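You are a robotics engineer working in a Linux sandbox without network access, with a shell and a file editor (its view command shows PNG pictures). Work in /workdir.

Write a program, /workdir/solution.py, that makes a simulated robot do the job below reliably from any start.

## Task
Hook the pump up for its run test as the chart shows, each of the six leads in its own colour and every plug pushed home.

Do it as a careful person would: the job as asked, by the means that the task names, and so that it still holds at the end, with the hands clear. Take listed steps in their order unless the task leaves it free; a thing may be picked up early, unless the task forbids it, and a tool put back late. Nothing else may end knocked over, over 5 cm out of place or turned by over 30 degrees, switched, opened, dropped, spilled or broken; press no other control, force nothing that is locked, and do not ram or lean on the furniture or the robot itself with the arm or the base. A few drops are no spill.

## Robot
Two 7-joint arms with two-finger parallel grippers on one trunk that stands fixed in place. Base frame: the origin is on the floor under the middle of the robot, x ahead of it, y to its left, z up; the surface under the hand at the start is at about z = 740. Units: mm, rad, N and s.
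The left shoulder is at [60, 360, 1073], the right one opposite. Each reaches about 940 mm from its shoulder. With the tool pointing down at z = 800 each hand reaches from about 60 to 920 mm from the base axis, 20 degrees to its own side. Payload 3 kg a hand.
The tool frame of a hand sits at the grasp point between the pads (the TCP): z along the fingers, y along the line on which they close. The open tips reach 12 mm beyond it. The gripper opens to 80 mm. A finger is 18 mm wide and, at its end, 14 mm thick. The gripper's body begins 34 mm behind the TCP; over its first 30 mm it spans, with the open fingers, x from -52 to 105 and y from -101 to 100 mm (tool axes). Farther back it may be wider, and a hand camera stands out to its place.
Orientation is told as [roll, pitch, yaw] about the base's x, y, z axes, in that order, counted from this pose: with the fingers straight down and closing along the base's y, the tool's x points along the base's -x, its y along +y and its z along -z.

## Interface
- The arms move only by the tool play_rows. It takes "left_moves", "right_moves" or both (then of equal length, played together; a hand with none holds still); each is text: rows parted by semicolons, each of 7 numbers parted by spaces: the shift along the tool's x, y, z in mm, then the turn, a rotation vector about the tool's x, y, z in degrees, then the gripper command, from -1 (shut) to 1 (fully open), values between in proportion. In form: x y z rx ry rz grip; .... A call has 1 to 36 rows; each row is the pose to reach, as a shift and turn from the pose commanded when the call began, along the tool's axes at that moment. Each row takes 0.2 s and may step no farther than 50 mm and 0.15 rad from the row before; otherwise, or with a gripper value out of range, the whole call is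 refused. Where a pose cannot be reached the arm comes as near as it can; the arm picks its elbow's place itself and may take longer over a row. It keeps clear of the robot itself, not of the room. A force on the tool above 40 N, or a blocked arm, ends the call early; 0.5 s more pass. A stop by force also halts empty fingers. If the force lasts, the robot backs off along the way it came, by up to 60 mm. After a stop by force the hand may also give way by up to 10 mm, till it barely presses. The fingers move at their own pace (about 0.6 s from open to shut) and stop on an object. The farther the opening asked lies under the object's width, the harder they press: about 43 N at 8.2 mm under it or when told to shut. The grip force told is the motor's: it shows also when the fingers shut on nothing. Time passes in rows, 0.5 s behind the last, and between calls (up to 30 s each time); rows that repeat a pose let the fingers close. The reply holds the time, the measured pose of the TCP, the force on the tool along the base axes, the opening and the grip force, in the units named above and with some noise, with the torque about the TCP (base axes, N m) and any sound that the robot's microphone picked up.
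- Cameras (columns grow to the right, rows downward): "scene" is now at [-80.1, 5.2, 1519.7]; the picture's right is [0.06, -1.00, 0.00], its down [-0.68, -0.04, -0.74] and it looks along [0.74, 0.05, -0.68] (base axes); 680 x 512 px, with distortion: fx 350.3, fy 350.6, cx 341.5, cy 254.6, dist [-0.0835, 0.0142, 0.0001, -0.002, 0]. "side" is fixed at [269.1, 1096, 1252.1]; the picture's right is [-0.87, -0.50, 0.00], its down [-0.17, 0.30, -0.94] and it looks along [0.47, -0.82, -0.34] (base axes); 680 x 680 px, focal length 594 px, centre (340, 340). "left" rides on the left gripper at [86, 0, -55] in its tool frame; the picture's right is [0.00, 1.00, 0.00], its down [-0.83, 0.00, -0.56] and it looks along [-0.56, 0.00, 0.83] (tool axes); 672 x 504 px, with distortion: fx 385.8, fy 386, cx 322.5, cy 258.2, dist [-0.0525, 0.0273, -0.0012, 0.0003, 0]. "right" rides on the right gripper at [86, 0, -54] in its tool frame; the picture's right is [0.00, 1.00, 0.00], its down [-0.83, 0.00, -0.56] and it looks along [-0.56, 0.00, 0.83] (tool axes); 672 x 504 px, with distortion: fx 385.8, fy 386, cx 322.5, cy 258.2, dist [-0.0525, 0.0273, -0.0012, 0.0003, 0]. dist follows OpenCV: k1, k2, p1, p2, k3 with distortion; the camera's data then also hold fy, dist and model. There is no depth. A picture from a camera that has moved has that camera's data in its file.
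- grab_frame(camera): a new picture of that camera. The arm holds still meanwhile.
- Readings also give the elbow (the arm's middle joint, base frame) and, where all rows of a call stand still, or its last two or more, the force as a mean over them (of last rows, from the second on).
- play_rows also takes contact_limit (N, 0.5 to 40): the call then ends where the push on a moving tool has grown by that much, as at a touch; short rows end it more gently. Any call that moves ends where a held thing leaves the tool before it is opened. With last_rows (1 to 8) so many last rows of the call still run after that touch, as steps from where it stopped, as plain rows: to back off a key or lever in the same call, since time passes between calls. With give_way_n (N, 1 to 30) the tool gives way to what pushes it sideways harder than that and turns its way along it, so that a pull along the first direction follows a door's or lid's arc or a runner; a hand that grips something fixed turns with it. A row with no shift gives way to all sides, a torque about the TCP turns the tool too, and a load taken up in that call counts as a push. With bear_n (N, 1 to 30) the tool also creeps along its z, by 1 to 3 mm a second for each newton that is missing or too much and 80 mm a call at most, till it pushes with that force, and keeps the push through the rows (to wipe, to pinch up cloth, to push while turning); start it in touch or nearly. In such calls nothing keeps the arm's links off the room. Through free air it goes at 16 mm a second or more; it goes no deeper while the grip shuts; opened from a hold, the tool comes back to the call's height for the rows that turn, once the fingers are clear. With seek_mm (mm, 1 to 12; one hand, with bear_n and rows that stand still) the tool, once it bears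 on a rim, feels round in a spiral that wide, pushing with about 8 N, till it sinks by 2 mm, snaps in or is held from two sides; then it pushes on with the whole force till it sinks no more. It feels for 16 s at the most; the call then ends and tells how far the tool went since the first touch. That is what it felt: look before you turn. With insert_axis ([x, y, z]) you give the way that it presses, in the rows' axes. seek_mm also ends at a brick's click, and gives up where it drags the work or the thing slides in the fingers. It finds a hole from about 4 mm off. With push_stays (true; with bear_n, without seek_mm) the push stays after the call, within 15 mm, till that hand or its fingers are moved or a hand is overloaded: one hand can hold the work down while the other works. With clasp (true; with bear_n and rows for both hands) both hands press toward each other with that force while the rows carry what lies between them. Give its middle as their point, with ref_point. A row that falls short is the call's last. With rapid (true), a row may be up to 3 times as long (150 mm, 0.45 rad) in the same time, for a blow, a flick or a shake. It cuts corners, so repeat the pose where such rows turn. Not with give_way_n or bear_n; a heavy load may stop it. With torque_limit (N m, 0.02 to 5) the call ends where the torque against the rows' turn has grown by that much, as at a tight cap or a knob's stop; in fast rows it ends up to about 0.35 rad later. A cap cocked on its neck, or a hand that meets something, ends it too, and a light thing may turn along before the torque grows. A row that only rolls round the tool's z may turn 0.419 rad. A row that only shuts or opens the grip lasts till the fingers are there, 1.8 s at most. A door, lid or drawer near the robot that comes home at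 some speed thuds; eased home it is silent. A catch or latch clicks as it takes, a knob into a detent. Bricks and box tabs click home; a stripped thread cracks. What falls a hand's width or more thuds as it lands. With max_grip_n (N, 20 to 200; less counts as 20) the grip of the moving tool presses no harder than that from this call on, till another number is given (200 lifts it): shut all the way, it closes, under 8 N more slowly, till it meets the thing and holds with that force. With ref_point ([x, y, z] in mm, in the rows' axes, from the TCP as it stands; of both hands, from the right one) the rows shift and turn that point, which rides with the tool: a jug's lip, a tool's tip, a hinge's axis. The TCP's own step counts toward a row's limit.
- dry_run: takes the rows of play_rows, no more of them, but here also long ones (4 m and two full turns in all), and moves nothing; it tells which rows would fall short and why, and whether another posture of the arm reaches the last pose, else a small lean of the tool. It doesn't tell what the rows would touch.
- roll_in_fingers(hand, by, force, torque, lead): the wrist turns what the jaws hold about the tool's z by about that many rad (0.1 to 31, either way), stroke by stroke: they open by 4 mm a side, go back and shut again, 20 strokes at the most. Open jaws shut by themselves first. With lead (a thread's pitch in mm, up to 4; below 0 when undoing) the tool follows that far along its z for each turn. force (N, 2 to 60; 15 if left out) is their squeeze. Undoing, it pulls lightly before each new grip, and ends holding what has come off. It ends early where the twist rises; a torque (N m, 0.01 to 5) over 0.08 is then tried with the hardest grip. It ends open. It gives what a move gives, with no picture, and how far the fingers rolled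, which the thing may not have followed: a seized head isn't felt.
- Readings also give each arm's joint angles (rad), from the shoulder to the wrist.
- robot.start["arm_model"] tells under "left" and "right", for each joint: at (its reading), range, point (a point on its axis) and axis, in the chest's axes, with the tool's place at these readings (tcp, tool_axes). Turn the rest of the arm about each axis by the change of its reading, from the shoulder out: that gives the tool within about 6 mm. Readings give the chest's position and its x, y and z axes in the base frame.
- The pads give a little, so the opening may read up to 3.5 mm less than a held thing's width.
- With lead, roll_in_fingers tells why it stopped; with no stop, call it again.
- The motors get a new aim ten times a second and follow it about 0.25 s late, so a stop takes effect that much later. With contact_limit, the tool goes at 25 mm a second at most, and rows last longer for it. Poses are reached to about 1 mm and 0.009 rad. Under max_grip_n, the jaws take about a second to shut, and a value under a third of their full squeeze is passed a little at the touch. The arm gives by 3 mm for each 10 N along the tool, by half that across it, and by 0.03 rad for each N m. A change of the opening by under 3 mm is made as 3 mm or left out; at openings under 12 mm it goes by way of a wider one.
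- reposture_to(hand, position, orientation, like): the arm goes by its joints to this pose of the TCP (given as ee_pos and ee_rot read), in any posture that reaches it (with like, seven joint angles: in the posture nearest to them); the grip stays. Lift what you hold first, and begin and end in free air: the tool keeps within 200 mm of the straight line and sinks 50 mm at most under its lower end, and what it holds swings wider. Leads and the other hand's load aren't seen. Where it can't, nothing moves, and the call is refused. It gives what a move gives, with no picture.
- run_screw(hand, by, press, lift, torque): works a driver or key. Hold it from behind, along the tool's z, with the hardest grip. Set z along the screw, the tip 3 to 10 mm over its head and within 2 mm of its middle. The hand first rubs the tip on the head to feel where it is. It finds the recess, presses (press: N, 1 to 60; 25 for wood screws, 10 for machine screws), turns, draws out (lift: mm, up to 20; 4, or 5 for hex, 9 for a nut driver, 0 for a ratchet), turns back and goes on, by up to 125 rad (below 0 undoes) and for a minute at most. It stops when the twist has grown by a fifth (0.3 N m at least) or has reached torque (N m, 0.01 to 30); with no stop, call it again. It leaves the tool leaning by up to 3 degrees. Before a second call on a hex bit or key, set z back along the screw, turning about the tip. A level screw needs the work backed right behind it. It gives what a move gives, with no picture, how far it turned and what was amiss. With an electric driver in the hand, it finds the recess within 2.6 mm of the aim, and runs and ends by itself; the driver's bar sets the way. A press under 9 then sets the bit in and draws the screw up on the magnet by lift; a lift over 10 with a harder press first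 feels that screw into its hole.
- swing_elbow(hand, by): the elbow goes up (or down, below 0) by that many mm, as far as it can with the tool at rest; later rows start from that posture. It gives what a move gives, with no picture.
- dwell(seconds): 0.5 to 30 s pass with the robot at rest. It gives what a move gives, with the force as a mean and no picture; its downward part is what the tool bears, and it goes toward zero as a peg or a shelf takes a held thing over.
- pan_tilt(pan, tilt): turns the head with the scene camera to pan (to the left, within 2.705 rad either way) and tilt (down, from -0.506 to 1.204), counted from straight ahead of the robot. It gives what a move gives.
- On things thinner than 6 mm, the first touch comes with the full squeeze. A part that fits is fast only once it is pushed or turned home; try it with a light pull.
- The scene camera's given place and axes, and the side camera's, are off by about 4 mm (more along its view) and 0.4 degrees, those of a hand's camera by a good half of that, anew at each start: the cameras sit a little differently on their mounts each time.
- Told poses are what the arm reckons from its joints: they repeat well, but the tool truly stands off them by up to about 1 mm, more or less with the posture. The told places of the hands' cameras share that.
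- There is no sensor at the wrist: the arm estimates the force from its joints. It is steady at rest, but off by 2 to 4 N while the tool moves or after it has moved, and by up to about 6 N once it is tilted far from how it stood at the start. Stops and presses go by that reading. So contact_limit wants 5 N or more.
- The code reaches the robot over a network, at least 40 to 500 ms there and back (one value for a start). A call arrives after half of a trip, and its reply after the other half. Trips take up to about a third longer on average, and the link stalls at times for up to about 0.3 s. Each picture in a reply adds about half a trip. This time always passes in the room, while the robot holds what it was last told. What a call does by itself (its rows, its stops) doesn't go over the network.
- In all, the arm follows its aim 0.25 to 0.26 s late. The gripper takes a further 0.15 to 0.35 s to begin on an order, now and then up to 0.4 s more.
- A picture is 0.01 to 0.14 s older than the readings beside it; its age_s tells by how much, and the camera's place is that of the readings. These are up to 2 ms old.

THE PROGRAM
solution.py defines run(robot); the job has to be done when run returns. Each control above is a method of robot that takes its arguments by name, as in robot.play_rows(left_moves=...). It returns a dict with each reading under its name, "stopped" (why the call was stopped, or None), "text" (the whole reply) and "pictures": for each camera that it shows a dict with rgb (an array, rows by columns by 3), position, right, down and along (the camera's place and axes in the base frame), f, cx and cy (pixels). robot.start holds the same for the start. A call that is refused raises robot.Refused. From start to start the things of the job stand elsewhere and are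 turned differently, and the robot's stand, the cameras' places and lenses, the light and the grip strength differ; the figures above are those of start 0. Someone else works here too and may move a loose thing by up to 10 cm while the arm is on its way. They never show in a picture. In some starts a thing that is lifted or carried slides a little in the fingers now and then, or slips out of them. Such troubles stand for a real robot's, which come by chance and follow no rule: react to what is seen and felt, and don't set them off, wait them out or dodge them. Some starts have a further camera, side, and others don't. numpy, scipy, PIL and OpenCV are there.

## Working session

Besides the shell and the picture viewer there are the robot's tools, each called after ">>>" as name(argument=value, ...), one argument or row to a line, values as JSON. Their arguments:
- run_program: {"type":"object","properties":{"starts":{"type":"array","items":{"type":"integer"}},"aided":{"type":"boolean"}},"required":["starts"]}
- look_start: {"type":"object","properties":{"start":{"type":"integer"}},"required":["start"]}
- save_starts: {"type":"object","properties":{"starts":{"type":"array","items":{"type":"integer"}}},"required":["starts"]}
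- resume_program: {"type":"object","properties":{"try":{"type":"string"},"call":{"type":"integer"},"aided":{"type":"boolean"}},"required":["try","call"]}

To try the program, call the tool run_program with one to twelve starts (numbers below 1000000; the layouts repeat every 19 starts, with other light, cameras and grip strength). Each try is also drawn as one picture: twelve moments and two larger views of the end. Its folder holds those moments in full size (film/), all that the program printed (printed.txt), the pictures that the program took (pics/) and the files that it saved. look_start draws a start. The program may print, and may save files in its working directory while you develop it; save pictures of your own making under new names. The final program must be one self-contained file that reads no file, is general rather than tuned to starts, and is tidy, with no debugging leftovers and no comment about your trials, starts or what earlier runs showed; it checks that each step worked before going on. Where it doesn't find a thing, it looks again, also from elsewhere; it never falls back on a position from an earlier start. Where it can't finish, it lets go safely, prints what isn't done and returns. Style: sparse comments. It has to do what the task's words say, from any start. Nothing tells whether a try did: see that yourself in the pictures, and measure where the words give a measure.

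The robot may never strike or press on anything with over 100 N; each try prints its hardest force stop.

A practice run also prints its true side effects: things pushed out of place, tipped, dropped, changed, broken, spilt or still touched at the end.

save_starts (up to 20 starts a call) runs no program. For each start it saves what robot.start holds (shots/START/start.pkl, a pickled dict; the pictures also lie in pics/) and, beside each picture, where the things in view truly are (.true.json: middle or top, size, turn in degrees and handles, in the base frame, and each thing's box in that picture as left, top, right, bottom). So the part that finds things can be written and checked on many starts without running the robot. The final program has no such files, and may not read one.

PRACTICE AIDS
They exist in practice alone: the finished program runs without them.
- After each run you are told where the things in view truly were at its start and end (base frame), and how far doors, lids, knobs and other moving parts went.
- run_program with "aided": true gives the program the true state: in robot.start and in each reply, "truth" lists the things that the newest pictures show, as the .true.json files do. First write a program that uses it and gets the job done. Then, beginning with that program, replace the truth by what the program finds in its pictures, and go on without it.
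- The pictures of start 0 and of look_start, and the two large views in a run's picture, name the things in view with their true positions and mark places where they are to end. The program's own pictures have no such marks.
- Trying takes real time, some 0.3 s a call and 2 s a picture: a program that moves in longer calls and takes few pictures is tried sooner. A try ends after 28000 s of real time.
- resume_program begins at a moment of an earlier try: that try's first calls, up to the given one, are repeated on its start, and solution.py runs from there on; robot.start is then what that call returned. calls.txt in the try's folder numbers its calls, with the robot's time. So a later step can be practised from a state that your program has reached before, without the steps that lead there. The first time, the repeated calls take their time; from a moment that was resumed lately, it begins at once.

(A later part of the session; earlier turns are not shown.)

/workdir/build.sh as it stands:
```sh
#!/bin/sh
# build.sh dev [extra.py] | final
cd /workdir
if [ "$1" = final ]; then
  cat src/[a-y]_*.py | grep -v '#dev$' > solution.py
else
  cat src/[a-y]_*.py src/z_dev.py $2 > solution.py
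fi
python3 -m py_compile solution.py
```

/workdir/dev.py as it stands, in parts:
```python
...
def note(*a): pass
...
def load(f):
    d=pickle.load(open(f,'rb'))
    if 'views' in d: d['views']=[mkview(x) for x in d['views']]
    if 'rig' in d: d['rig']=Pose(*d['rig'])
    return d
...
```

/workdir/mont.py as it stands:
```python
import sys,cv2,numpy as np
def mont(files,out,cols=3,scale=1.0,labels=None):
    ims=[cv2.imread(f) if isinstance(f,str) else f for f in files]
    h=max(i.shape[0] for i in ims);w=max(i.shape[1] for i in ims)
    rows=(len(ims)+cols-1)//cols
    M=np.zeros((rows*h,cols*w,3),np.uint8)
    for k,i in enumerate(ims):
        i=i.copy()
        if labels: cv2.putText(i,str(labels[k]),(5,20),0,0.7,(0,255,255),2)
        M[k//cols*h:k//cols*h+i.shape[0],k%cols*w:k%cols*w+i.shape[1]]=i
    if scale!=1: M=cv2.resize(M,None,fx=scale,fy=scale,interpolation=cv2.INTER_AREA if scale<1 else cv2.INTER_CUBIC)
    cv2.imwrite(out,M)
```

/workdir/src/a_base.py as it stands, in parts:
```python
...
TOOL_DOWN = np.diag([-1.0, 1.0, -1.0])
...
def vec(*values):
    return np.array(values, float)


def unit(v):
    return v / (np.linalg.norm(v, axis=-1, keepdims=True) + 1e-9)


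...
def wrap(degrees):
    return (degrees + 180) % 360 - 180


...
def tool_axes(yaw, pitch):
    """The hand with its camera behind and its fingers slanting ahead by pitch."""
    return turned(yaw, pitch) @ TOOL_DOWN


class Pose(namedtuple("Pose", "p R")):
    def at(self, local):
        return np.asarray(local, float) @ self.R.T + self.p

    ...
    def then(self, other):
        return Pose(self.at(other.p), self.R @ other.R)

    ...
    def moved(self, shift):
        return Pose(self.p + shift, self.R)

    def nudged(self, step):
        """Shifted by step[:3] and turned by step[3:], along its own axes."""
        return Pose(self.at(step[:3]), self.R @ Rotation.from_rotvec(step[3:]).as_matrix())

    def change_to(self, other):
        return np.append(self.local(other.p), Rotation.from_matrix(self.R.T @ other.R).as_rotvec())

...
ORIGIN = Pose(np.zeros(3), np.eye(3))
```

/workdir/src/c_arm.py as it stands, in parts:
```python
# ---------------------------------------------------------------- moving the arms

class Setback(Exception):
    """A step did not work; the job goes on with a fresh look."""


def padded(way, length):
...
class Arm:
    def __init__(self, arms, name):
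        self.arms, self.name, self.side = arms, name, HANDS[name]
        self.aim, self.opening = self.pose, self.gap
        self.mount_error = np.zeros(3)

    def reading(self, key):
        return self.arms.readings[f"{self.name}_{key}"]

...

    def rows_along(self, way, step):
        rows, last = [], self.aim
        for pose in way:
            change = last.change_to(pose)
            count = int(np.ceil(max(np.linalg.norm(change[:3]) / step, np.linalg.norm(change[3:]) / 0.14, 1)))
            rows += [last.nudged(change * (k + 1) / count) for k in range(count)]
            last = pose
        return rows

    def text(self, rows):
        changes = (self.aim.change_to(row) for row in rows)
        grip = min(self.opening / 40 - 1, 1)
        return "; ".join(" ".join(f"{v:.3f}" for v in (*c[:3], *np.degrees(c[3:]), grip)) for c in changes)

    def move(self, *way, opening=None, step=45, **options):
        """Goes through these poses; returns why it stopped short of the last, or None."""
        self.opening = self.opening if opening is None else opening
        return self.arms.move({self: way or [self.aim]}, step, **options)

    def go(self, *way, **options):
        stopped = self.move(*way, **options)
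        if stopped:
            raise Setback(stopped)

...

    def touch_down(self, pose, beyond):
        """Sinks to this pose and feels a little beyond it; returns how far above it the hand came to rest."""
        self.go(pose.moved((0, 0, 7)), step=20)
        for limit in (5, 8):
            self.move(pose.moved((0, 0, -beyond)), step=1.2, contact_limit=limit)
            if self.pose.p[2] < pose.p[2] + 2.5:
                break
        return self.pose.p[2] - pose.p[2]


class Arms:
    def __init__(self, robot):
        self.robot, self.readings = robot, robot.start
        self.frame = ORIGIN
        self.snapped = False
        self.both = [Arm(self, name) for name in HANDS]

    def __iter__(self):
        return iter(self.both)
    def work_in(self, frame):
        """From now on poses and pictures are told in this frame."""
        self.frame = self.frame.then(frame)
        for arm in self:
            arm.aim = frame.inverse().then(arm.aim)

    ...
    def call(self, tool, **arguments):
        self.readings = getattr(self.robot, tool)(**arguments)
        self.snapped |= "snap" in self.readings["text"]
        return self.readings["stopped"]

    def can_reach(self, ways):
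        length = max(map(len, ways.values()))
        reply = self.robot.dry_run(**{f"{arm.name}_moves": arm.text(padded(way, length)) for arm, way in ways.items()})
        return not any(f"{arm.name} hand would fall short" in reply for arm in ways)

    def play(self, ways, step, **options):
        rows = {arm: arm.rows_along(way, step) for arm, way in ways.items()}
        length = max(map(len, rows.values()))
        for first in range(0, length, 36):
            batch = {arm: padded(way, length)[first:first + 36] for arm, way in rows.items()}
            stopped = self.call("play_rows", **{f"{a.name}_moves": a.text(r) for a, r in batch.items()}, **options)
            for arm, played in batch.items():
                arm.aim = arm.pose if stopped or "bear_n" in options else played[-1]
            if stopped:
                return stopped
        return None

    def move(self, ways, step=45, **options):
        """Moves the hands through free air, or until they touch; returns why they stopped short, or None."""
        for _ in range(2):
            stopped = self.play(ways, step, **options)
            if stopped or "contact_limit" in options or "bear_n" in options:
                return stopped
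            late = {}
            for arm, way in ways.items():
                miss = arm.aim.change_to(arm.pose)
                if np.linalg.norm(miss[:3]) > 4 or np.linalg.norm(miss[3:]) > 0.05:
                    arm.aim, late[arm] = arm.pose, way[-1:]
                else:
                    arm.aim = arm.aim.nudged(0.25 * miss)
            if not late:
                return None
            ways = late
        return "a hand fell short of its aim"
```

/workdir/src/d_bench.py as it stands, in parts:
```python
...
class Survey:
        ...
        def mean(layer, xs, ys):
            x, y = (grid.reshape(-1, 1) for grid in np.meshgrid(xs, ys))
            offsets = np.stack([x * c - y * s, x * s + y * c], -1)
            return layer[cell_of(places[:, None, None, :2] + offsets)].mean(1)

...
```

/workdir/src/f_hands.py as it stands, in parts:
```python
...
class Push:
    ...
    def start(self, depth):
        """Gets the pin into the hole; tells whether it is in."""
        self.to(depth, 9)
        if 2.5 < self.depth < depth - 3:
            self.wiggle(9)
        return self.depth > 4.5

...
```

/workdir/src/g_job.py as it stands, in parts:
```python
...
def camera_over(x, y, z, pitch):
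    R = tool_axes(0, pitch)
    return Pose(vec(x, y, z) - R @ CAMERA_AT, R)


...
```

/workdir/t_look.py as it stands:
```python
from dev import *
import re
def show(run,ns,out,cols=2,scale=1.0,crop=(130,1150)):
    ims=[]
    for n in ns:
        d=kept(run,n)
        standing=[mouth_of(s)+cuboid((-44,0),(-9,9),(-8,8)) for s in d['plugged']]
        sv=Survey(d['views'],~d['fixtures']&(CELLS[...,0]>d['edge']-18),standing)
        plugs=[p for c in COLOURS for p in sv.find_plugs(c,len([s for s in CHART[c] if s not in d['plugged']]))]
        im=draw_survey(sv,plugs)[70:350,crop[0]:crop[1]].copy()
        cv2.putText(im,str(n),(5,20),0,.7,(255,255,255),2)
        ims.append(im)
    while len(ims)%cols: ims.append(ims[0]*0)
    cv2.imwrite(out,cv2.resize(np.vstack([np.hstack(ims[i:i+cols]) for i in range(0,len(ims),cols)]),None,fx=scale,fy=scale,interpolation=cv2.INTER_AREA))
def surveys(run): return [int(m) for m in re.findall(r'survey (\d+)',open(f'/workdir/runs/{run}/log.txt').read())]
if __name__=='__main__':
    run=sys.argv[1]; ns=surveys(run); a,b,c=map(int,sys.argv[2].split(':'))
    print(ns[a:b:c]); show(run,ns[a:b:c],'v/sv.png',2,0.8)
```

View /workdir/v/sv.png

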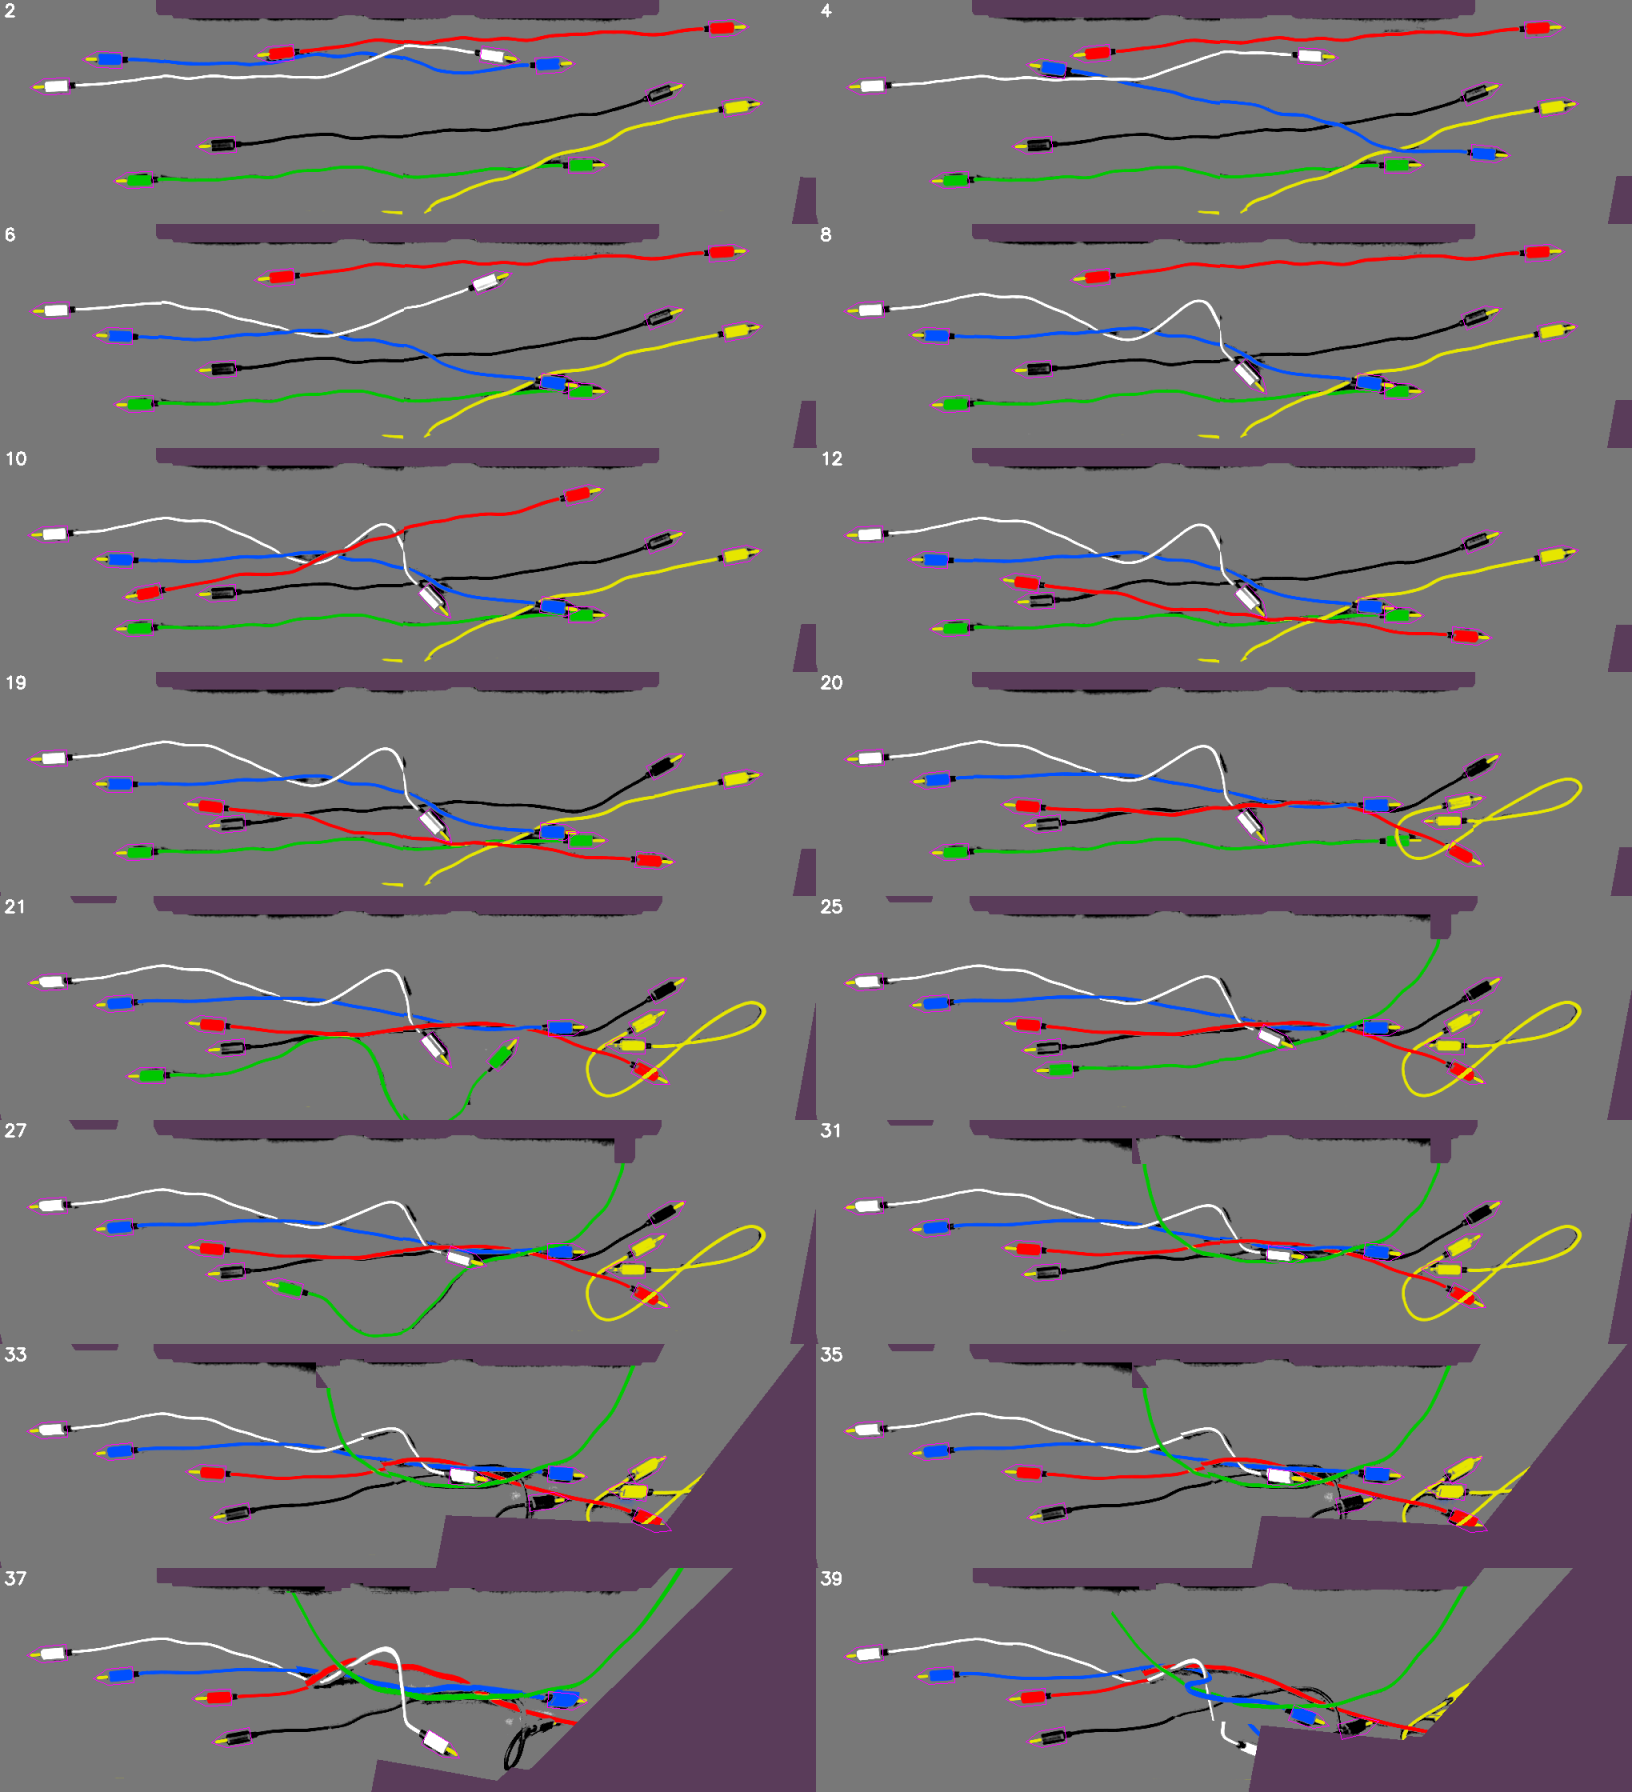

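```bash
cd /workdir
cat > t_ik.py <<'E'
from dev import *
st=pickle.load(open('shots/0/start.pkl','rb'))
class Kin:
    def __init__(s,m,chest):
        s.at=np.array(m['at']); s.rng=np.array(m['range']); s.pt=np.array(m['point'])+chest; s.ax=unit(np.array(m['axis'])); s.tool=Pose(np.array(m['tcp'])+chest,np.array(m['tool_axes']).T)
    def fk(s,q):
        T=ORIGIN; J=[];P=[]
        for p,a,d in zip(s.pt,s.ax,q-s.at):
            P.append(T.at(p)); J.append(T.R@a)
            R=Rotation.from_rotvec(a*d).as_matrix(); T=T.then(Pose(p-R@p,R))
        T=T.then(s.tool); J=np.array(J);P=np.array(P)
        return T,np.vstack([np.cross(J,T.p-P).T/300,J.T]),P
    def ik(s,goal,q=None,j3=0.0,limit=False):
        q=(s.at if q is None else q).copy(); q[2]=j3
        for it in range(60):
            T,J,P=s.fk(q); e=np.append((goal.p-T.p)/300,Rotation.from_matrix(goal.R@T.R.T).as_rotvec())
            if np.abs(e).max()<1e-3: break
            J[:,2]=0
            dq=J.T@np.linalg.solve(J@J.T+1e-3*np.eye(6),e); q+=dq*min(1,.4/np.abs(dq).max())
        return q,np.abs(e).max()<3e-3,P
L=Kin(st['arm_model']['left'],vec(0,0,1073))
if __name__=='__main__':
    print('side grip, left arm, j3=0: max heading by (x rig, y base)')
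    for x in (-220,-160,-115,-40):
        row=[]
        for y in (-200,-100,0,100,200,300,400,500):
            q=None;best=None
            for h in range(0,140,3):
                q,ok,_=L.ik(Pose(vec(785+x,y,755),tool_axes(h,30)),q)
                if ok and q[6]<L.rng[6,1] and q[3]>0.45: best=h
            row.append(best)
        print(x,row)
    print('socket poses: j4 (elbow bend; straight 0.47)')
    for y in (-250,-200,-150,-100,-50,0,100,266,366):
        q,ok,P=L.ik(Pose(vec(763,y,790),tool_axes(0,31))); print(y,ok,q.round(2),np.linalg.norm(P[5]-P[0]).round())
    for pitch,x,z in ((-22,-150,340),(-10,-215,350),(-5,-235,340),(0,-260,340)):
        print('post',pitch,x,z,[ (y,int(np.linalg.norm(L.ik(camera_over(785+x,y,740+z,pitch))[2][5]-L.pt[0]))) for y in (-75,0,100,225,350,500)])
E
python3 t_ik.py
```

```text
side grip, left arm, j3=0: max heading by (x rig, y base)
-220 [48, 36, 15, None, 129, 138, 138, 138]
-160 [39, 51, 42, 27, 84, 108, 117, 117]
-115 [21, 66, 54, 48, 63, 81, 90, 93]
-40 [None, 33, 69, 69, 27, 45, 54, 93]
socket poses: j4 (elbow bend; straight 0.47)
-250 False [ 0.77  1.56  0.    0.33 -0.42  0.88  0.95] 713.0
-200 False [ 0.72  1.55  0.    0.36 -0.43  0.86  0.94] 712.0
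-150 True [ 0.67  1.42  0.    0.6  -0.5   0.74  0.98] 718.0
-100 True [ 0.6   1.19  0.    1.04 -0.61  0.53  1.07] 690.0
-50 True [ 0.53  1.07  0.    1.25 -0.69  0.42  1.11] 665.0
0 True [ 0.46  1.    0.    1.4  -0.76  0.34  1.14] 643.0
100 True [ 0.31  0.89  0.    1.61 -0.91  0.2   1.16] 607.0
266 False [ 0.2   0.81  0.    1.91  0.32 -0.15 -0.15] 554.0
366 True [-0.03  0.8   0.    1.91 -0.15 -0.1   0.12] 543.0
post -22 -150 340 [(-75, 714), (0, 713), (100, 691), (225, 659), (350, 647), (500, 660)]
post -10 -215 350 [(-75, 690), (0, 651), (100, 609), (225, 573), (350, 559), (500, 574)]
post -5 -235 340 [(-75, 662), (0, 622), (100, 577), (225, 540), (350, 525), (500, 541)]
post 0 -260 340 [(-75, 633), (0, 591), (100, 544), (225, 504), (350, 489), (500, 505)]
```

```bash
cd /workdir; cat > t_ik2.py <<'E'
from t_ik import *
from scipy.optimize import least_squares
rng=np.random.default_rng(0)
def sols(goal,n=14):
    out=[]
    for k in range(n):
        q=L.rng[:,0]+rng.random(7)*np.ptp(L.rng,axis=1); q[0]*=.3; q[1]=abs(q[1])*.6; q[2]*=.4; q[3]=1.6
        mid=L.rng.mean(1); half=np.ptp(L.rng,axis=1)/2
        for it in range(50):
            T,J,P=L.fk(q); e=np.append((goal.p-T.p)/300,Rotation.from_matrix(goal.R@T.R.T).as_rotvec())
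            Ji=J.T@np.linalg.inv(J@J.T+1e-4*np.eye(6))
            m=np.minimum(q-L.rng[:,0],L.rng[:,1]-q); g=-np.sign(q-mid)*np.maximum(0.6-m,0)
            dq=Ji@e+(np.eye(7)-Ji@J)@g*(2 if it<42 else 0); q=np.clip(q+dq*min(1,.4/max(np.abs(dq).max(),1e-9)),*L.rng.T)
        if np.abs(e).max()<3e-3: out.append((np.minimum(q-L.rng[:,0],L.rng[:,1]-q).min(),q,P[3]))
    return sorted(out,key=lambda s:-s[0])
for x,y,h in ((-120,200,90),(-120,350,90),(-120,200,105),(-200,200,90),(-200,200,120),(-120,0,90),(-160,200,150),(-160,200,-90),(-160,0,-90)):
    S=sols(Pose(vec(785+x,y,755),tool_axes(h,30)))
    print(x,y,h); seen=[]
    for m,q,el in S:
        if all(np.abs(q-s).max()>.8 for s in seen): seen.append(q); print('   ',round(m,2),q.round(2),el.round())
        if len(seen)>2: break
E
time python3 t_ik2.py
```

```text
-120 200 90
    0.42 [ 1.23  1.27 -1.01  1.68  0.65  0.95  1.66] [ 232.   87. 1125.]
    0.02 [-0.38  1.19  0.99  1.61 -1.43  1.47 -3.62] [ 374.  412. 1147.]
-120 350 90
    0.58 [-2.12 -1.14  2.21  1.88  0.55  0.69  1.49] [ 277.  131. 1159.]
    0.58 [ 1.02  1.14 -0.93  1.88  0.55  0.69  1.49] [ 277.  131. 1159.]
-120 200 105
    0.24 [ 1.19  1.35 -1.08  1.55  0.74  1.18  1.84] [ 245.   92. 1103.]
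    0.18 [-0.34  1.22  0.97  1.5  -1.3   1.54 -3.47] [ 378.  399. 1138.]
-200 200 90
    0.47 [ 1.46  1.22 -1.05  1.97  0.76  0.88  1.6 ] [ 165.   59. 1142.]
    0.19 [-0.53  1.16  1.08  1.91 -1.48  1.5  -3.46] [ 360.  452. 1164.]
-200 200 120
    0.51 [-0.46  1.15  1.02  1.75 -1.19  1.52 -3.13] [ 366.  434. 1161.]
    0.11 [ 1.39  1.37 -1.16  1.78  0.91  1.29  1.97] [ 192.   63. 1105.]
-120 0 90
    0.09 [-1.97 -1.45  2.12  1.04  0.65  1.35  1.98] [ 248.   93. 1068.]
    0.09 [ 1.18  1.45 -1.03  1.04  0.65  1.35  1.98] [ 248.   93. 1068.]
-160 200 150
    0.64 [-0.28  1.09  0.76  1.5  -0.75  1.43 -2.95] [ 371.  389. 1167.]
-160 200 -90
    1.04 [ 0.29  0.68 -0.08  1.99  1.08  0.65 -2.29] [ 314.  292. 1267.]
    0.6 [-0.82  1.13  0.93  2.04 -0.72  0.46 -1.12] [ 318.  538. 1164.]
-160 0 -90
    0.92 [ 0.44  0.81  0.1   1.78  0.95  0.47 -1.91] [ 315.  230. 1231.]
    0.68 [-0.21  1.05  0.73  1.84 -0.34  0.3  -1.07] [ 369.  369. 1178.]
real	0m2.388s
user	0m2.250s
sys	0m0.096s
```

```bash
cd /workdir; cat > x3.py <<'E'
def run(robot):
    import re
    arms=Arms(robot); _ARMS.append(arms); L,R=arms.both
    arms.work_in(Pose(vec(785,0,740),np.eye(3)))
    post={a:camera_over(-215,250*a.side,350,-10) for a in arms}
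    arms.move({a:[post[a]] for a in arms})
    J=lambda a: np.round(a.reading('joint angles'),2).tolist()+np.round(a.reading('elbow')).tolist()
    q0=L.reading('joint angles'); note('post',J(L),J(R))
    arms.move({R:[camera_over(-400,-450,400,0)]})
    def dry(way):
        r=robot.dry_run(left_moves=L.text(way)); k='left hand would fall short'
        if k not in r: return '  . '
        m=re.search(r'short by ([\d.]+) mm and ([\d.]+) rad',r['text']); return f'{float(m[1])+100*float(m[2]):3.0f}'+('s' if 'stretched' in r['text'] else 'j')
    hs=(60,80,90,100,110,120,130,-225,-210,-180,-135,-90)
    note('heads',hs)
    for x in (-210,-120):
        for y in (-100,0,100,200,300,450):
            row=[]
            for h in hs:
                t=Pose(vec(x,y,15),tool_axes(h,30)); mid=Pose((post[L].p+t.p+(0,0,130))/2,tool_axes(h/2,10))
                row.append(dry([mid,t.moved((0,0,130)),t]))
            note(x,y,' '.join(row))
    for name,ys in (('socket',(-200,-170,-150,-120,-100,-50)),):
        note(name,[(y,dry([Pose(vec(-118,y,92),tool_axes(0,30)),Pose(vec(-22,y,50),tool_axes(0,30))])) for y in ys])
    for p in (30,35):
        note('end',p,[(y,dry([Pose(vec(-15,y,145),tool_axes(0,p)),Pose(vec(-15,y,16),tool_axes(0,p))])) for y in (-200,-150,-100,-50,0,100)])
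    t=Pose(vec(-120,200,40),tool_axes(100,30))
    for w in ([t.moved((0,0,130)),t],[t.moved((0,0,70)),Pose(vec(-118,190,92),tool_axes(0,31)),Pose(vec(-60,190,60),tool_axes(0,31))],[Pose(vec(-118,190,170),tool_axes(0,31)),post[L]]):
        note(L.move(*w),J(L))
    arms.call('dwell',seconds=3); note('dwell',J(L))
    r=robot.reposture_to(hand='left',position=L.reading('ee_pos'),orientation=L.reading('ee_rot'),like=q0); arms.readings=r; note('reposture',r['text'][:900].replace('\n',' | '))
    L.aim=L.pose; note(L.pose,post[L])
    t=Pose(vec(-160,200,150),tool_axes(-200,30))
    note(L.move(Pose(vec(-160,200,200),tool_axes(-100,20)),t),J(L))
    note(L.move(Pose(vec(-160,200,200),tool_axes(-100,20)),post[L]),J(L))
E
./build.sh dev x3.py
```

```text
(no output)
```

>>> run_program(
  starts=[0],
)

```text
start 0: the program ran to its end; ended at 110 s after 171 calls; force stops 0; side effects: none; picture: runs/010_start0/film.png
truly, at the start (base frame, mm): red test lead middle [734.0, -70.0, 744.0]; red test plug middle [754.0, 209.0, 746.0], turned -1.0 degrees; red test plug middle [714.0, -348.0, 746.0], turned 175.0 degrees; blue test lead middle [750.0, 48.0, 743.0]; blue test plug middle [731.0, 326.0, 746.0], turned 2.0 degrees; blue test plug middle [771.0, -230.0, 746.0], turned -177.0 degrees; green test lead middle [619.0, 114.0, 743.0]; green test plug middle [620.0, 394.0, 746.0], turned 0.0 degrees; green test plug middle [619.0, -165.0, 746.0], turned 180.0 degrees; yellow test lead middle [588.0, -33.0, 743.0]; yellow test plug middle [572.0, 246.0, 746.0], turned 3.0 degrees; yellow test plug middle [604.0, -312.0, 746.0], turned -177.0 degrees; white test lead middle [712.0, 120.0, 743.0]; white test plug middle [749.0, 397.0, 746.0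], turned -7.0 degrees; white test plug middle [674.0, -156.0, 746.0], turned 172.0 degrees; black test lead middle [677.0, 24.0, 744.0]
truly, at the end (base frame, mm): red test lead middle [734.0, -70.0, 744.0]; red test plug middle [754.0, 209.0, 746.0], turned -1.0 degrees; red test plug middle [714.0, -348.0, 746.0], turned 175.0 degrees; blue test lead middle [750.0, 48.0, 743.0]; blue test plug middle [731.0, 326.0, 746.0], turned 2.0 degrees; blue test plug middle [771.0, -230.0, 746.0], turned -177.0 degrees; green test lead middle [619.0, 114.0, 743.0]; green test plug middle [620.0, 394.0, 746.0], turned 0.0 degrees; green test plug middle [619.0, -165.0, 746.0], turned 180.0 degrees; yellow test lead middle [588.0, -33.0, 743.0]; yellow test plug middle [572.0, 246.0, 746.0], turned 3.0 degrees; yellow test plug middle [604.0, -312.0, 746.0], turned -177.0 degrees; white test lead middle [712.0, 120.0, 743.0]; white test plug middle [749.0, 397.0, 746.0], turned -7.0 degrees; white test plug middle [674.0, -156.0, 746.0], turned 172.0 degrees; black test lead middle [677.0, 24.0, 744.0]
```

```bash
cd /workdir; cat runs/010_start0/log.txt
```

```text
[2s c0] post [0.11, 0.28, 0.07, 1.79, 0.01, 1.23, 0.18, 226.0, 335.0, 1353.0] [0.17, 0.28, 0.0, 1.79, 0.03, 1.24, 0.17, 225.0, -331.0, 1353.0]
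[5s c0] heads (60, 80, 90, 100, 110, 120, 130, -225, -210, -180, -135, -90)
[5s c0] -210 -100   .    .    .    5j  35j  66j  90j  80j 110j 174j   .    . 
[5s c0] -210 0   .    .    .    .    .   12j  41j  40j  69j 130j   .    . 
[5s c0] -210 100   .    .    .    .    .    .  101j  10j  37j  95j   .    . 
[5s c0] -210 200   .    .    .    .    .    .    .    .   11j  64j   .    . 
[5s c0] -210 300   .    .    .    .    .    .    .    .    .   43j   .    . 
[5s c0] -210 450   .    .    .    .    .    .    .    .    .   15j   .    . 
[5s c0] -120 -100   .   12j  32j  52j  75j 102j 121j 146s 184s 257s   .    . 
[5s c0] -120 0   .    .    .    .    8j  40j  61j  60j  95j 155j   .    . 
[5s c0] -120 100   .    .    .    .    .   44j  17j  22j  53j 111j   .    . 
[5s c0] -120 200   .    .    .    .    .    .    .   78j  27j  81j   .    . 
[5s c0] -120 300   .    .    .    .    .    .    .    .  124j  60j   .    . 
[5s c0] -120 450   .    .    .    .    .    .    .    .    .   38j   .    . 
[5s c0] socket [(-200, ' 42s'), (-170, ' 15s'), (-150, '  . '), (-120, '  . '), (-100, '  . '), (-50, '  . ')]
[5s c0] end 30 [(-200, ' 42s'), (-150, ' 54s'), (-100, '  . '), (-50, '  . '), (0, '  . '), (100, '  . ')]
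[5s c0] end 35 [(-200, ' 28s'), (-150, ' 18s'), (-100, '  . '), (-50, '  . '), (0, '  . '), (100, '  . ')]
[85s c0] None [1.07, 1.07, -0.84, 1.64, 0.35, 1.01, 1.95, 260.0, 123.0, 1176.0]
[89s c0] None [0.5, 0.76, -0.28, 1.97, -0.26, -0.09, 0.61, 312.0, 250.0, 1249.0]
[92s c0] None [0.28, 0.28, -0.11, 1.79, 0.07, 1.24, 0.14, 224.0, 323.0, 1353.0]
[96s c0] dwell [0.28, 0.28, -0.11, 1.79, 0.06, 1.24, 0.14, 224.0, 323.0, 1353.0]
[97s c0] reposture time_s: 97.1 | left_ee_pos: [644.7, 249.2, 1021.2] | left_ee_rot: [0.0, 0.175, 0.0] | left_force: [1.7, -0.2, 0.2] | left_torque: [0.04, 0.17, -0.05] | left_finger_gap: 80.0 | left_finger_force: 0.1 | left_joint angles: [0.115, 0.284, 0.07, 1.792, 0.014, 1.237, 0.178] | left_elbow: [226.1, 335.1, 1353.0] | right_ee_pos: [469.9, -449.6, 1085.9] | right_ee_rot: [0.0, -0.004, -0.004] | right_force: [1.5, 0.2, -0.1] | right_torque: [0.04, 0.08, -0.02] | right_finger_gap: 80.0 | right_finger_force: 0.0 | right_joint angles: [-0.021, -0.41, -0.18, 2.45, -0.079, 1.094, -0.147] | right_elbow: [8.0, -374.1, 1394.9] | chest position: [-0.0, -0.2, 1072.9] | chest axes: [[1.0, 0.0, 0.0], [0.0, 1.0, 0.0001], [0.0, -0.0001, 1.0]] | head pan, tilt: [0.063, 0.744]
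[97s c0] [-140.3, 249.2, 281.2][180.0, 10.0, 180.0] [-140.3, 250.0, 281.5][180.0, 10.0, 180.0]
[103s c0] None [-0.08, 0.7, 0.46, 1.55, -0.29, 1.49, -3.02, 323.0, 344.0, 1266.0]
[110s c0] None [0.09, 0.28, 0.09, 1.79, 0.0, 1.24, 0.18, 226.0, 337.0, 1353.0]
```

```bash
cd /workdir; awk '/PLUG IN yellow capacitor C1/{f=1} f{print} /DONE capacitor C1/{if(f)exit}' runs/009_start4/log.txt | cut -c1-170; echo; grep -B7 'sat badly' runs/009_start4/log.txt | grep -v 'dry\|mouth' | cut -c1-170; echo; grep -h '] push\|] wiggle' runs/009_start5/log.txt | cut -c1-70 | paste - - | head -20
```

```text
[676s c700] PLUG IN yellow capacitor C1 right [-174.5, -308.6, 6.0][-120.3, 0.0, -0.0] SideGrip(pitch=29, back=8)
[682s c702] close 72 [-176.2, -309.7, 9.5][-119.9, 2.3, -3.1] 0.74 [1.8, -1.0, 3.5]
[686s c705] took SideGrip(pitch=29, back=8) rest 0.87 gap 11.30 F [-3.1, -0.8, 1.7]
[691s c707] mouth [-0.0, 1.3, 0.3] 0.56 F [-1.1, -1.9, 2.0]
[691s c707] held 73 [-95.2, -38.1, 51.5][-1.5, -4.4, 31.4] 0.72 gap 11.30 TRUTH [-93.1, -38.0, 52.5] yaw -118.0 tilt 91 [784.0, 800.0]
[694s c710] held 74 [-40.1, 20.5, 42.9][1.4, 5.5, 32.2] 0.78 gap 11.30 TRUTH [-35.9, 20.8, 42.5] yaw -154.0 tilt 95 [772.0, 792.0]
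[695s c711] tip [-3.5, 0.9, -0.5] allowed 12.38 pitch 27.62
[697s c712] push 10.50 9 -> 2.99 F -0.10 snap False
[699s c713] wiggle 9 -> 6.46 F 4.40 snap False
[706s c717] push 20.50 30 -> 10.84 F 4.81 snap False
[708s c718] wiggle 22 -> 11.26 F 17.51 snap False
[710s c719] push 23.50 34 -> 11.95 F 34.82 snap False
[715s c722] DONE capacitor C1 False

[153s c117] held 16 [-37.6, -227.2, 42.3][-0.2, -6.9, -0.4] 0.73 gap 12.40 
[154s c118] tip [-2.6, 0.4, 0.9] allowed 24.18 pitch 40.62
[156s c119] push 10.50 9 -> -0.98 F 1.60 snap False
[157s c121] held 17 [-37.7, -227.5, 40.3][-0.4, -1.3, -0.0] 0.73 gap 12.40 
[158s c122] tip [-3.1, 0.6, 0.8] allowed 24.13 pitch 41.88
[159s c123] push 10.50 9 -> -0.82 F 0.50 snap False
[160s c125] held 18 [-37.6, -228.7, 44.4][1.3, -0.7, -0.8] 0.67 gap 12.40 
[171s c132] SETBACK the plug sat badly in the fingers
--
[447s c538]   seen tester PE 15.92 0.81 empty 0.81
[450s c541] survey 43 9 loose 2 in
[450s c542] PLUG IN white pump Z1 right [-207.0, -34.6, 6.0][-111.4, 0.0, -0.0] SideGrip(pitch=29, back=8)
[455s c544] close 44 [-208.5, -38.1, 4.7][-111.6, 1.1, -5.4] 0.69 [3.8, -0.1, -1.3]
[460s c547] took SideGrip(pitch=29, back=8) rest 0.89 gap 11.00 F [-2.7, -1.8, 2.5]
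[464s c549] held 45 [-93.5, -133.4, 43.6][2.0, 11.3, 30.2] 0.46 gap 10.90 TRUTH [-93.3, -134.0, 48.5] yaw -89.0 tilt 91 [779.0, 797.0]
[476s c556] SETBACK the plug sat badly in the fingers
--
[1133s c1082] PLUG IN blue tester N right [-179.3, -61.1, 6.0][120.9, -0.0, -0.0] SideGrip(pitch=33, back=11)
[1139s c1084] close 114 [-178.8, -62.9, 7.4][118.5, -3.6, 0.6] 0.62 [-1.8, 0.5, 1.4]
[1144s c1087] took SideGrip(pitch=33, back=11) rest 0.99 gap 12.70 F [1.0, 1.1, -1.3]
[1148s c1089] held 115 [-88.4, 208.3, 53.1][-0.2, 5.6, 2.6] 0.40 gap 12.50 TRUTH [-86.5, 209.0, 50.6] yaw 107.0 tilt 80 [777.0, 803.0]
[1159s c1095] SETBACK the plug sat badly in the fingers

[295s c182] push 10.50 9 -> 9.59 F 5.91 snap False	[297s c183] push 20.50 30 -> 14.27 F 16.70 snap False
[300s c184] wiggle 22 -> 16.95 F 20.60 snap True	[333s c203] push 10.50 9 -> 8.16 F 3.80 snap False
[336s c204] push 20.50 30 -> 14.48 F 22.20 snap True	[371s c225] push 10.50 9 -> 7.63 F 1.70 snap False
[374s c226] push 20.50 30 -> 13.05 F 22.80 snap True	[405s c245] push 10.50 9 -> -1.74 F 0.70 snap False
[412s c249] push 10.50 9 -> 7.57 F -0.60 snap False	[414s c250] push 20.50 30 -> 13.27 F -0.90 snap True
[490s c299] push 10.50 9 -> 8.86 F 1.40 snap False	[493s c300] push 20.50 30 -> 14.32 F 18.09 snap True
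[556s c336] push 10.50 9 -> 8.18 F 6.21 snap False	[558s c337] push 20.50 30 -> 14.21 F 20.11 snap True
[592s c358] push 10.50 9 -> 7.39 F -1.80 snap False	[595s c359] wiggle 9 -> 8.28 F 7.99 snap False
[597s c360] push 20.50 30 -> 13.21 F 21.89 snap True	[663s c394] push 10.50 9 -> 7.95 F 5.70 snap False
[665s c395] push 20.50 30 -> 13.05 F 23.90 snap True	[699s c416] push 10.50 9 -> 7.52 F 1.70 snap False
[701s c417] push 20.50 30 -> 13.52 F 20.01 snap True	[737s c436] push 10.50 9 -> 7.77 F 0.21 snap False
[739s c437] push 20.50 30 -> 14.09 F 20.72 snap True	[864s c509] push 10.50 9 -> 8.05 F 6.40 snap False
[866s c510] push 20.50 30 -> 13.67 F 24.69 snap True	[980s c569] push 10.50 9 -> 7.45 F 1.50 snap False
[983s c570] wiggle 9 -> 8.93 F 9.01 snap False	[985s c571] push 20.50 30 -> 13.59 F 21.11 snap True
```

```bash
cd /workdir
python3 - <<'E'
import re
p='src/c_arm.py'; s=open(p).read()
s=s.replace('''# ---------------------------------------------------------------- moving the arms

''','''# ---------------------------------------------------------------- moving the arms

DEAD_HEADING = 137  # outward, degrees: a wrist can't turn through it


''')
s=s.replace('''        self.aim, self.opening = self.pose, self.gap
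''','''        self.aim, self.opening = self.pose, self.gap
        self.easy_joints = self.reading("joint angles")
''')
a=s.index('    def rows_along'); b=s.index('    def move(self, *way')
s=s[:a]+'''    def angles(self, pose):
        """Roll, pitch and yaw, the yaw counted the way round that the wrist goes."""
        roll, pitch, yaw = Rotation.from_matrix(pose.R @ TOOL_DOWN).as_euler("xyz", degrees=True)
        return vec(roll, pitch, self.side * (DEAD_HEADING - (DEAD_HEADING - self.side * yaw) % 360))

    def rows_along(self, way, step, turn=8):
        rows, last = [], self.aim
        for pose in way:
            shift, swing = pose.p - last.p, self.angles(pose) - self.angles(last)
            swing = wrap(swing) if abs(wrap(swing[2])) < 20 else swing
            count = int(np.ceil(max(np.linalg.norm(shift) / step, np.linalg.norm(swing) / turn, 1)))
            for share in np.arange(1, count + 1) / count:
                R = Rotation.from_euler("xyz", self.angles(last) + share * swing, degrees=True).as_matrix()
                rows.append(Pose(last.p + share * shift, R @ TOOL_DOWN))
            last = pose
        return rows

    def text(self, rows):
        changes = [self.aim.change_to(row) for row in rows]
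        for before, change in zip(changes, changes[1:]):
            if np.linalg.norm(change[3:] - before[3:]) > np.pi:
                change[3:] -= 2 * np.pi * unit(change[3:])
        grip = min(self.opening / 40 - 1, 1)
        return "; ".join(" ".join(f"{v:.3f}" for v in (*c[:3], *np.degrees(c[3:]), grip)) for c in changes)

    def can_go(self, way):
        if any(abs(wrap(self.side * self.angles(pose)[2] - DEAD_HEADING)) < 9 for pose in way):
            return False
        reply = self.arms.robot.dry_run(**{f"{self.name}_moves": self.text(self.rows_along(way, 400, 50))})
        return f"{self.name} hand would fall short" not in reply

    def untwist(self, pose):
        """Goes by its joints to this pose, in an easy posture."""
        pose = self.arms.frame.then(pose)
        self.arms.call("reposture_to", hand=self.name, position=pose.p.tolist(), like=self.easy_joints,
                       orientation=Rotation.from_matrix(pose.R @ TOOL_DOWN).as_euler("xyz").tolist())
        self.aim = self.pose

    def is_at(self, pose):
        miss = pose.change_to(self.pose)
        return np.linalg.norm(miss[:3]) < 4 and np.linalg.norm(miss[3:]) < 0.05

'''+s[b:]
a=s.index('    def touch_down'); b=s.index('class Arms')
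s=s[:a]+'''    def touch_down(self, pose, beyond):
        """Sinks to this pose and feels a little beyond it; returns how far above it the hand came to rest."""
        self.go(pose.moved((0, 0, 17)), pose.moved((0, 0, 8)), step=13)
        for limit in (5, 8):
            self.move(pose.moved((0, 0, -beyond)), step=1.3, contact_limit=limit)
            if self.pose.p[2] < pose.p[2] + 2.5:
                break
        return self.pose.p[2] - pose.p[2]


'''+s[b:]
a=s.index('    def can_reach'); b=s.index('    def play(')
s=s[:a]+s[b:]
s=s.replace('''                miss = arm.aim.change_to(arm.pose)
                if np.linalg.norm(miss[:3]) > 4 or np.linalg.norm(miss[3:]) > 0.05:
                    arm.aim, late[arm] = arm.pose, way[-1:]
                else:
                    arm.aim = arm.aim.nudged(0.25 * miss)
''','''                if arm.is_at(arm.aim):
                    arm.aim = arm.aim.nudged(0.25 * arm.aim.change_to(arm.pose))
                else:
                    arm.aim, late[arm] = arm.pose, way[-1:]
''')
open(p,'w').write(s)
E
sed -n '/def move(self, ways/,$p' src/c_arm.py
```

```text
    def move(self, ways, step=45, **options):
        """Moves the hands through free air, or until they touch; returns why they stopped short, or None."""
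        for _ in range(2):
            stopped = self.play(ways, step, **options)
            if stopped or "contact_limit" in options or "bear_n" in options:
                return stopped
            late = {}
            for arm, way in ways.items():
                if arm.is_at(arm.aim):
                    arm.aim = arm.aim.nudged(0.25 * arm.aim.change_to(arm.pose))
                else:
                    arm.aim, late[arm] = arm.pose, way[-1:]
            if not late:
                return None
            ways = late
        return "a hand fell short of its aim"
```

```bash
cd /workdir; cat > x3.py <<'E'
def run(robot):
    arms=Arms(robot); _ARMS.append(arms); L,R=arms.both
    arms.work_in(Pose(vec(785,0,740),np.eye(3)))
    post={a:camera_over(-215,250*a.side,350,-10) for a in arms}
    arms.move({a:[post[a]] for a in arms})
    note([(h,L.can_go([Pose(vec(-200,200,170),tool_axes(h,30)),Pose(vec(-200,200,15),tool_axes(h,30)),Pose(vec(-118,200,92),tool_axes(0,30))])) for h in (90,110,125,150,160,180,-160,-90)])
    t=Pose(vec(-100,-200,400),tool_axes(0,-10)); arms.move({R:[camera_over(-400,-450,400,0)]})
    s=arms.play({L:[t]},45); note(s,L.pose,t,arms.readings['text'][-500:].replace('\n',' | '))
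    m=L.pose; L.aim=m
    s=arms.play({L:[m.moved((-100,200,0))]},45); note(s,L.pose,m.moved((-100,200,0)))
    L.aim=L.pose; note(L.move(post[L]),L.pose)
    L.untwist(camera_over(-400,450,400,0)); note(L.pose,camera_over(-400,450,400,0),L.reading('joint angles'))
    s=arms.play({L:[L.aim.moved((20,0,0))]},45); note(L.pose)
E
./build.sh dev x3.py
```

```text
(no output)
```

>>> run_program(
  starts=[0],
)

```text
start 0: the program ran to its end; ended at 21 s after 15 calls; force stops 0; side effects: none; picture: runs/011_start0/film.png
truly, at the start (base frame, mm): red test lead middle [734.0, -70.0, 744.0]; red test plug middle [754.0, 209.0, 746.0], turned -1.0 degrees; red test plug middle [714.0, -348.0, 746.0], turned 175.0 degrees; blue test lead middle [750.0, 48.0, 743.0]; blue test plug middle [731.0, 326.0, 746.0], turned 2.0 degrees; blue test plug middle [771.0, -230.0, 746.0], turned -177.0 degrees; green test lead middle [619.0, 114.0, 743.0]; green test plug middle [620.0, 394.0, 746.0], turned 0.0 degrees; green test plug middle [619.0, -165.0, 746.0], turned 180.0 degrees; yellow test lead middle [588.0, -33.0, 743.0]; yellow test plug middle [572.0, 246.0, 746.0], turned 3.0 degrees; yellow test plug middle [604.0, -312.0, 746.0], turned -177.0 degrees; white test lead middle [712.0, 120.0, 743.0]; white test plug middle [749.0, 397.0, 746.0], turned -7.0 degrees; white test plug middle [674.0, -156.0, 746.0], turned 172.0 degrees; black test lead middle [677.0, 24.0, 744.0]
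truly, at the end (base frame, mm): red test lead middle [734.0, -70.0, 744.0]; red test plug middle [754.0, 209.0, 746.0], turned -1.0 degrees; red test plug middle [714.0, -348.0, 746.0], turned 175.0 degrees; blue test lead middle [750.0, 48.0, 743.0]; blue test plug middle [731.0, 326.0, 746.0], turned 2.0 degrees; blue test plug middle [771.0, -230.0, 746.0], turned -177.0 degrees; green test lead middle [619.0, 114.0, 743.0]; green test plug middle [620.0, 394.0, 746.0], turned 0.0 degrees; green test plug middle [619.0, -165.0, 746.0], turned 180.0 degrees; yellow test lead middle [588.0, -33.0, 743.0]; yellow test plug middle [572.0, 246.0, 746.0], turned 3.0 degrees; yellow test plug middle [604.0, -312.0, 746.0], turned -177.0 degrees; white test lead middle [712.0, 120.0, 743.0]; white test plug middle [749.0, 397.0, 746.0], turned -7.0 degrees; white test plug middle [674.0, -156.0, 746.0], turned 172.0 degrees; black test lead middle [677.0, 24.0, 744.0]
```

```bash
cd /workdir; cat runs/011_start0/log.txt
```

```text
[2s c0] [(90, True), (110, True), (125, True), (150, True), (160, True), (180, True), (-160, True), (-90, True)]
[10s c0] None [-114.6, -48.0, 359.3][-179.9, 10.0, -179.9] [-100.0, -200.0, 400.0][180.0, 10.0, 180.0] m and 0.0 rad) | right_ee_pos: [470.0, -450.3, 1085.0] | right_ee_rot: [0.002, 0.0, -0.002] | right_force: [0.4, -0.7, -0.3] | right_torque: [0.16, 0.0, 0.11] | right_finger_gap: 80.0 | right_finger_force: 0.0 | right_joint angles: [-0.021, -0.407, -0.182, 2.449, -0.079, 1.094, -0.15] | right_elbow: [9.1, -373.9, 1394.9] | left joints allow a turn about the tool's z of: [4.363, -1.396] | chest position: [0.0, 0.1, 1073.1] | chest axes: [[1.0, 0.0, 0.0], [0.0, 1.0, 0.0], [0.0, 0.0, 1.0]] | head pan, tilt: [0.063, 0.744]
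[14s c0] None [-213.3, 151.4, 360.3][-179.9, 10.1, -180.0] [-214.6, 152.0, 359.3][-179.9, 10.0, -179.9]
[16s c0] None [-140.8, 250.5, 281.7][180.0, 9.9, 180.0]
[19s c0] [-314.0, 449.5, 345.8][179.9, 0.2, -179.9] [-314.5, 450.0, 345.5][180.0, -0.0, 180.0] [-0.199, -0.396, -0.014, 2.445, -0.005, 1.096, -0.211]
[21s c0] [-294.7, 450.3, 345.6][179.9, 0.1, -179.9]
```

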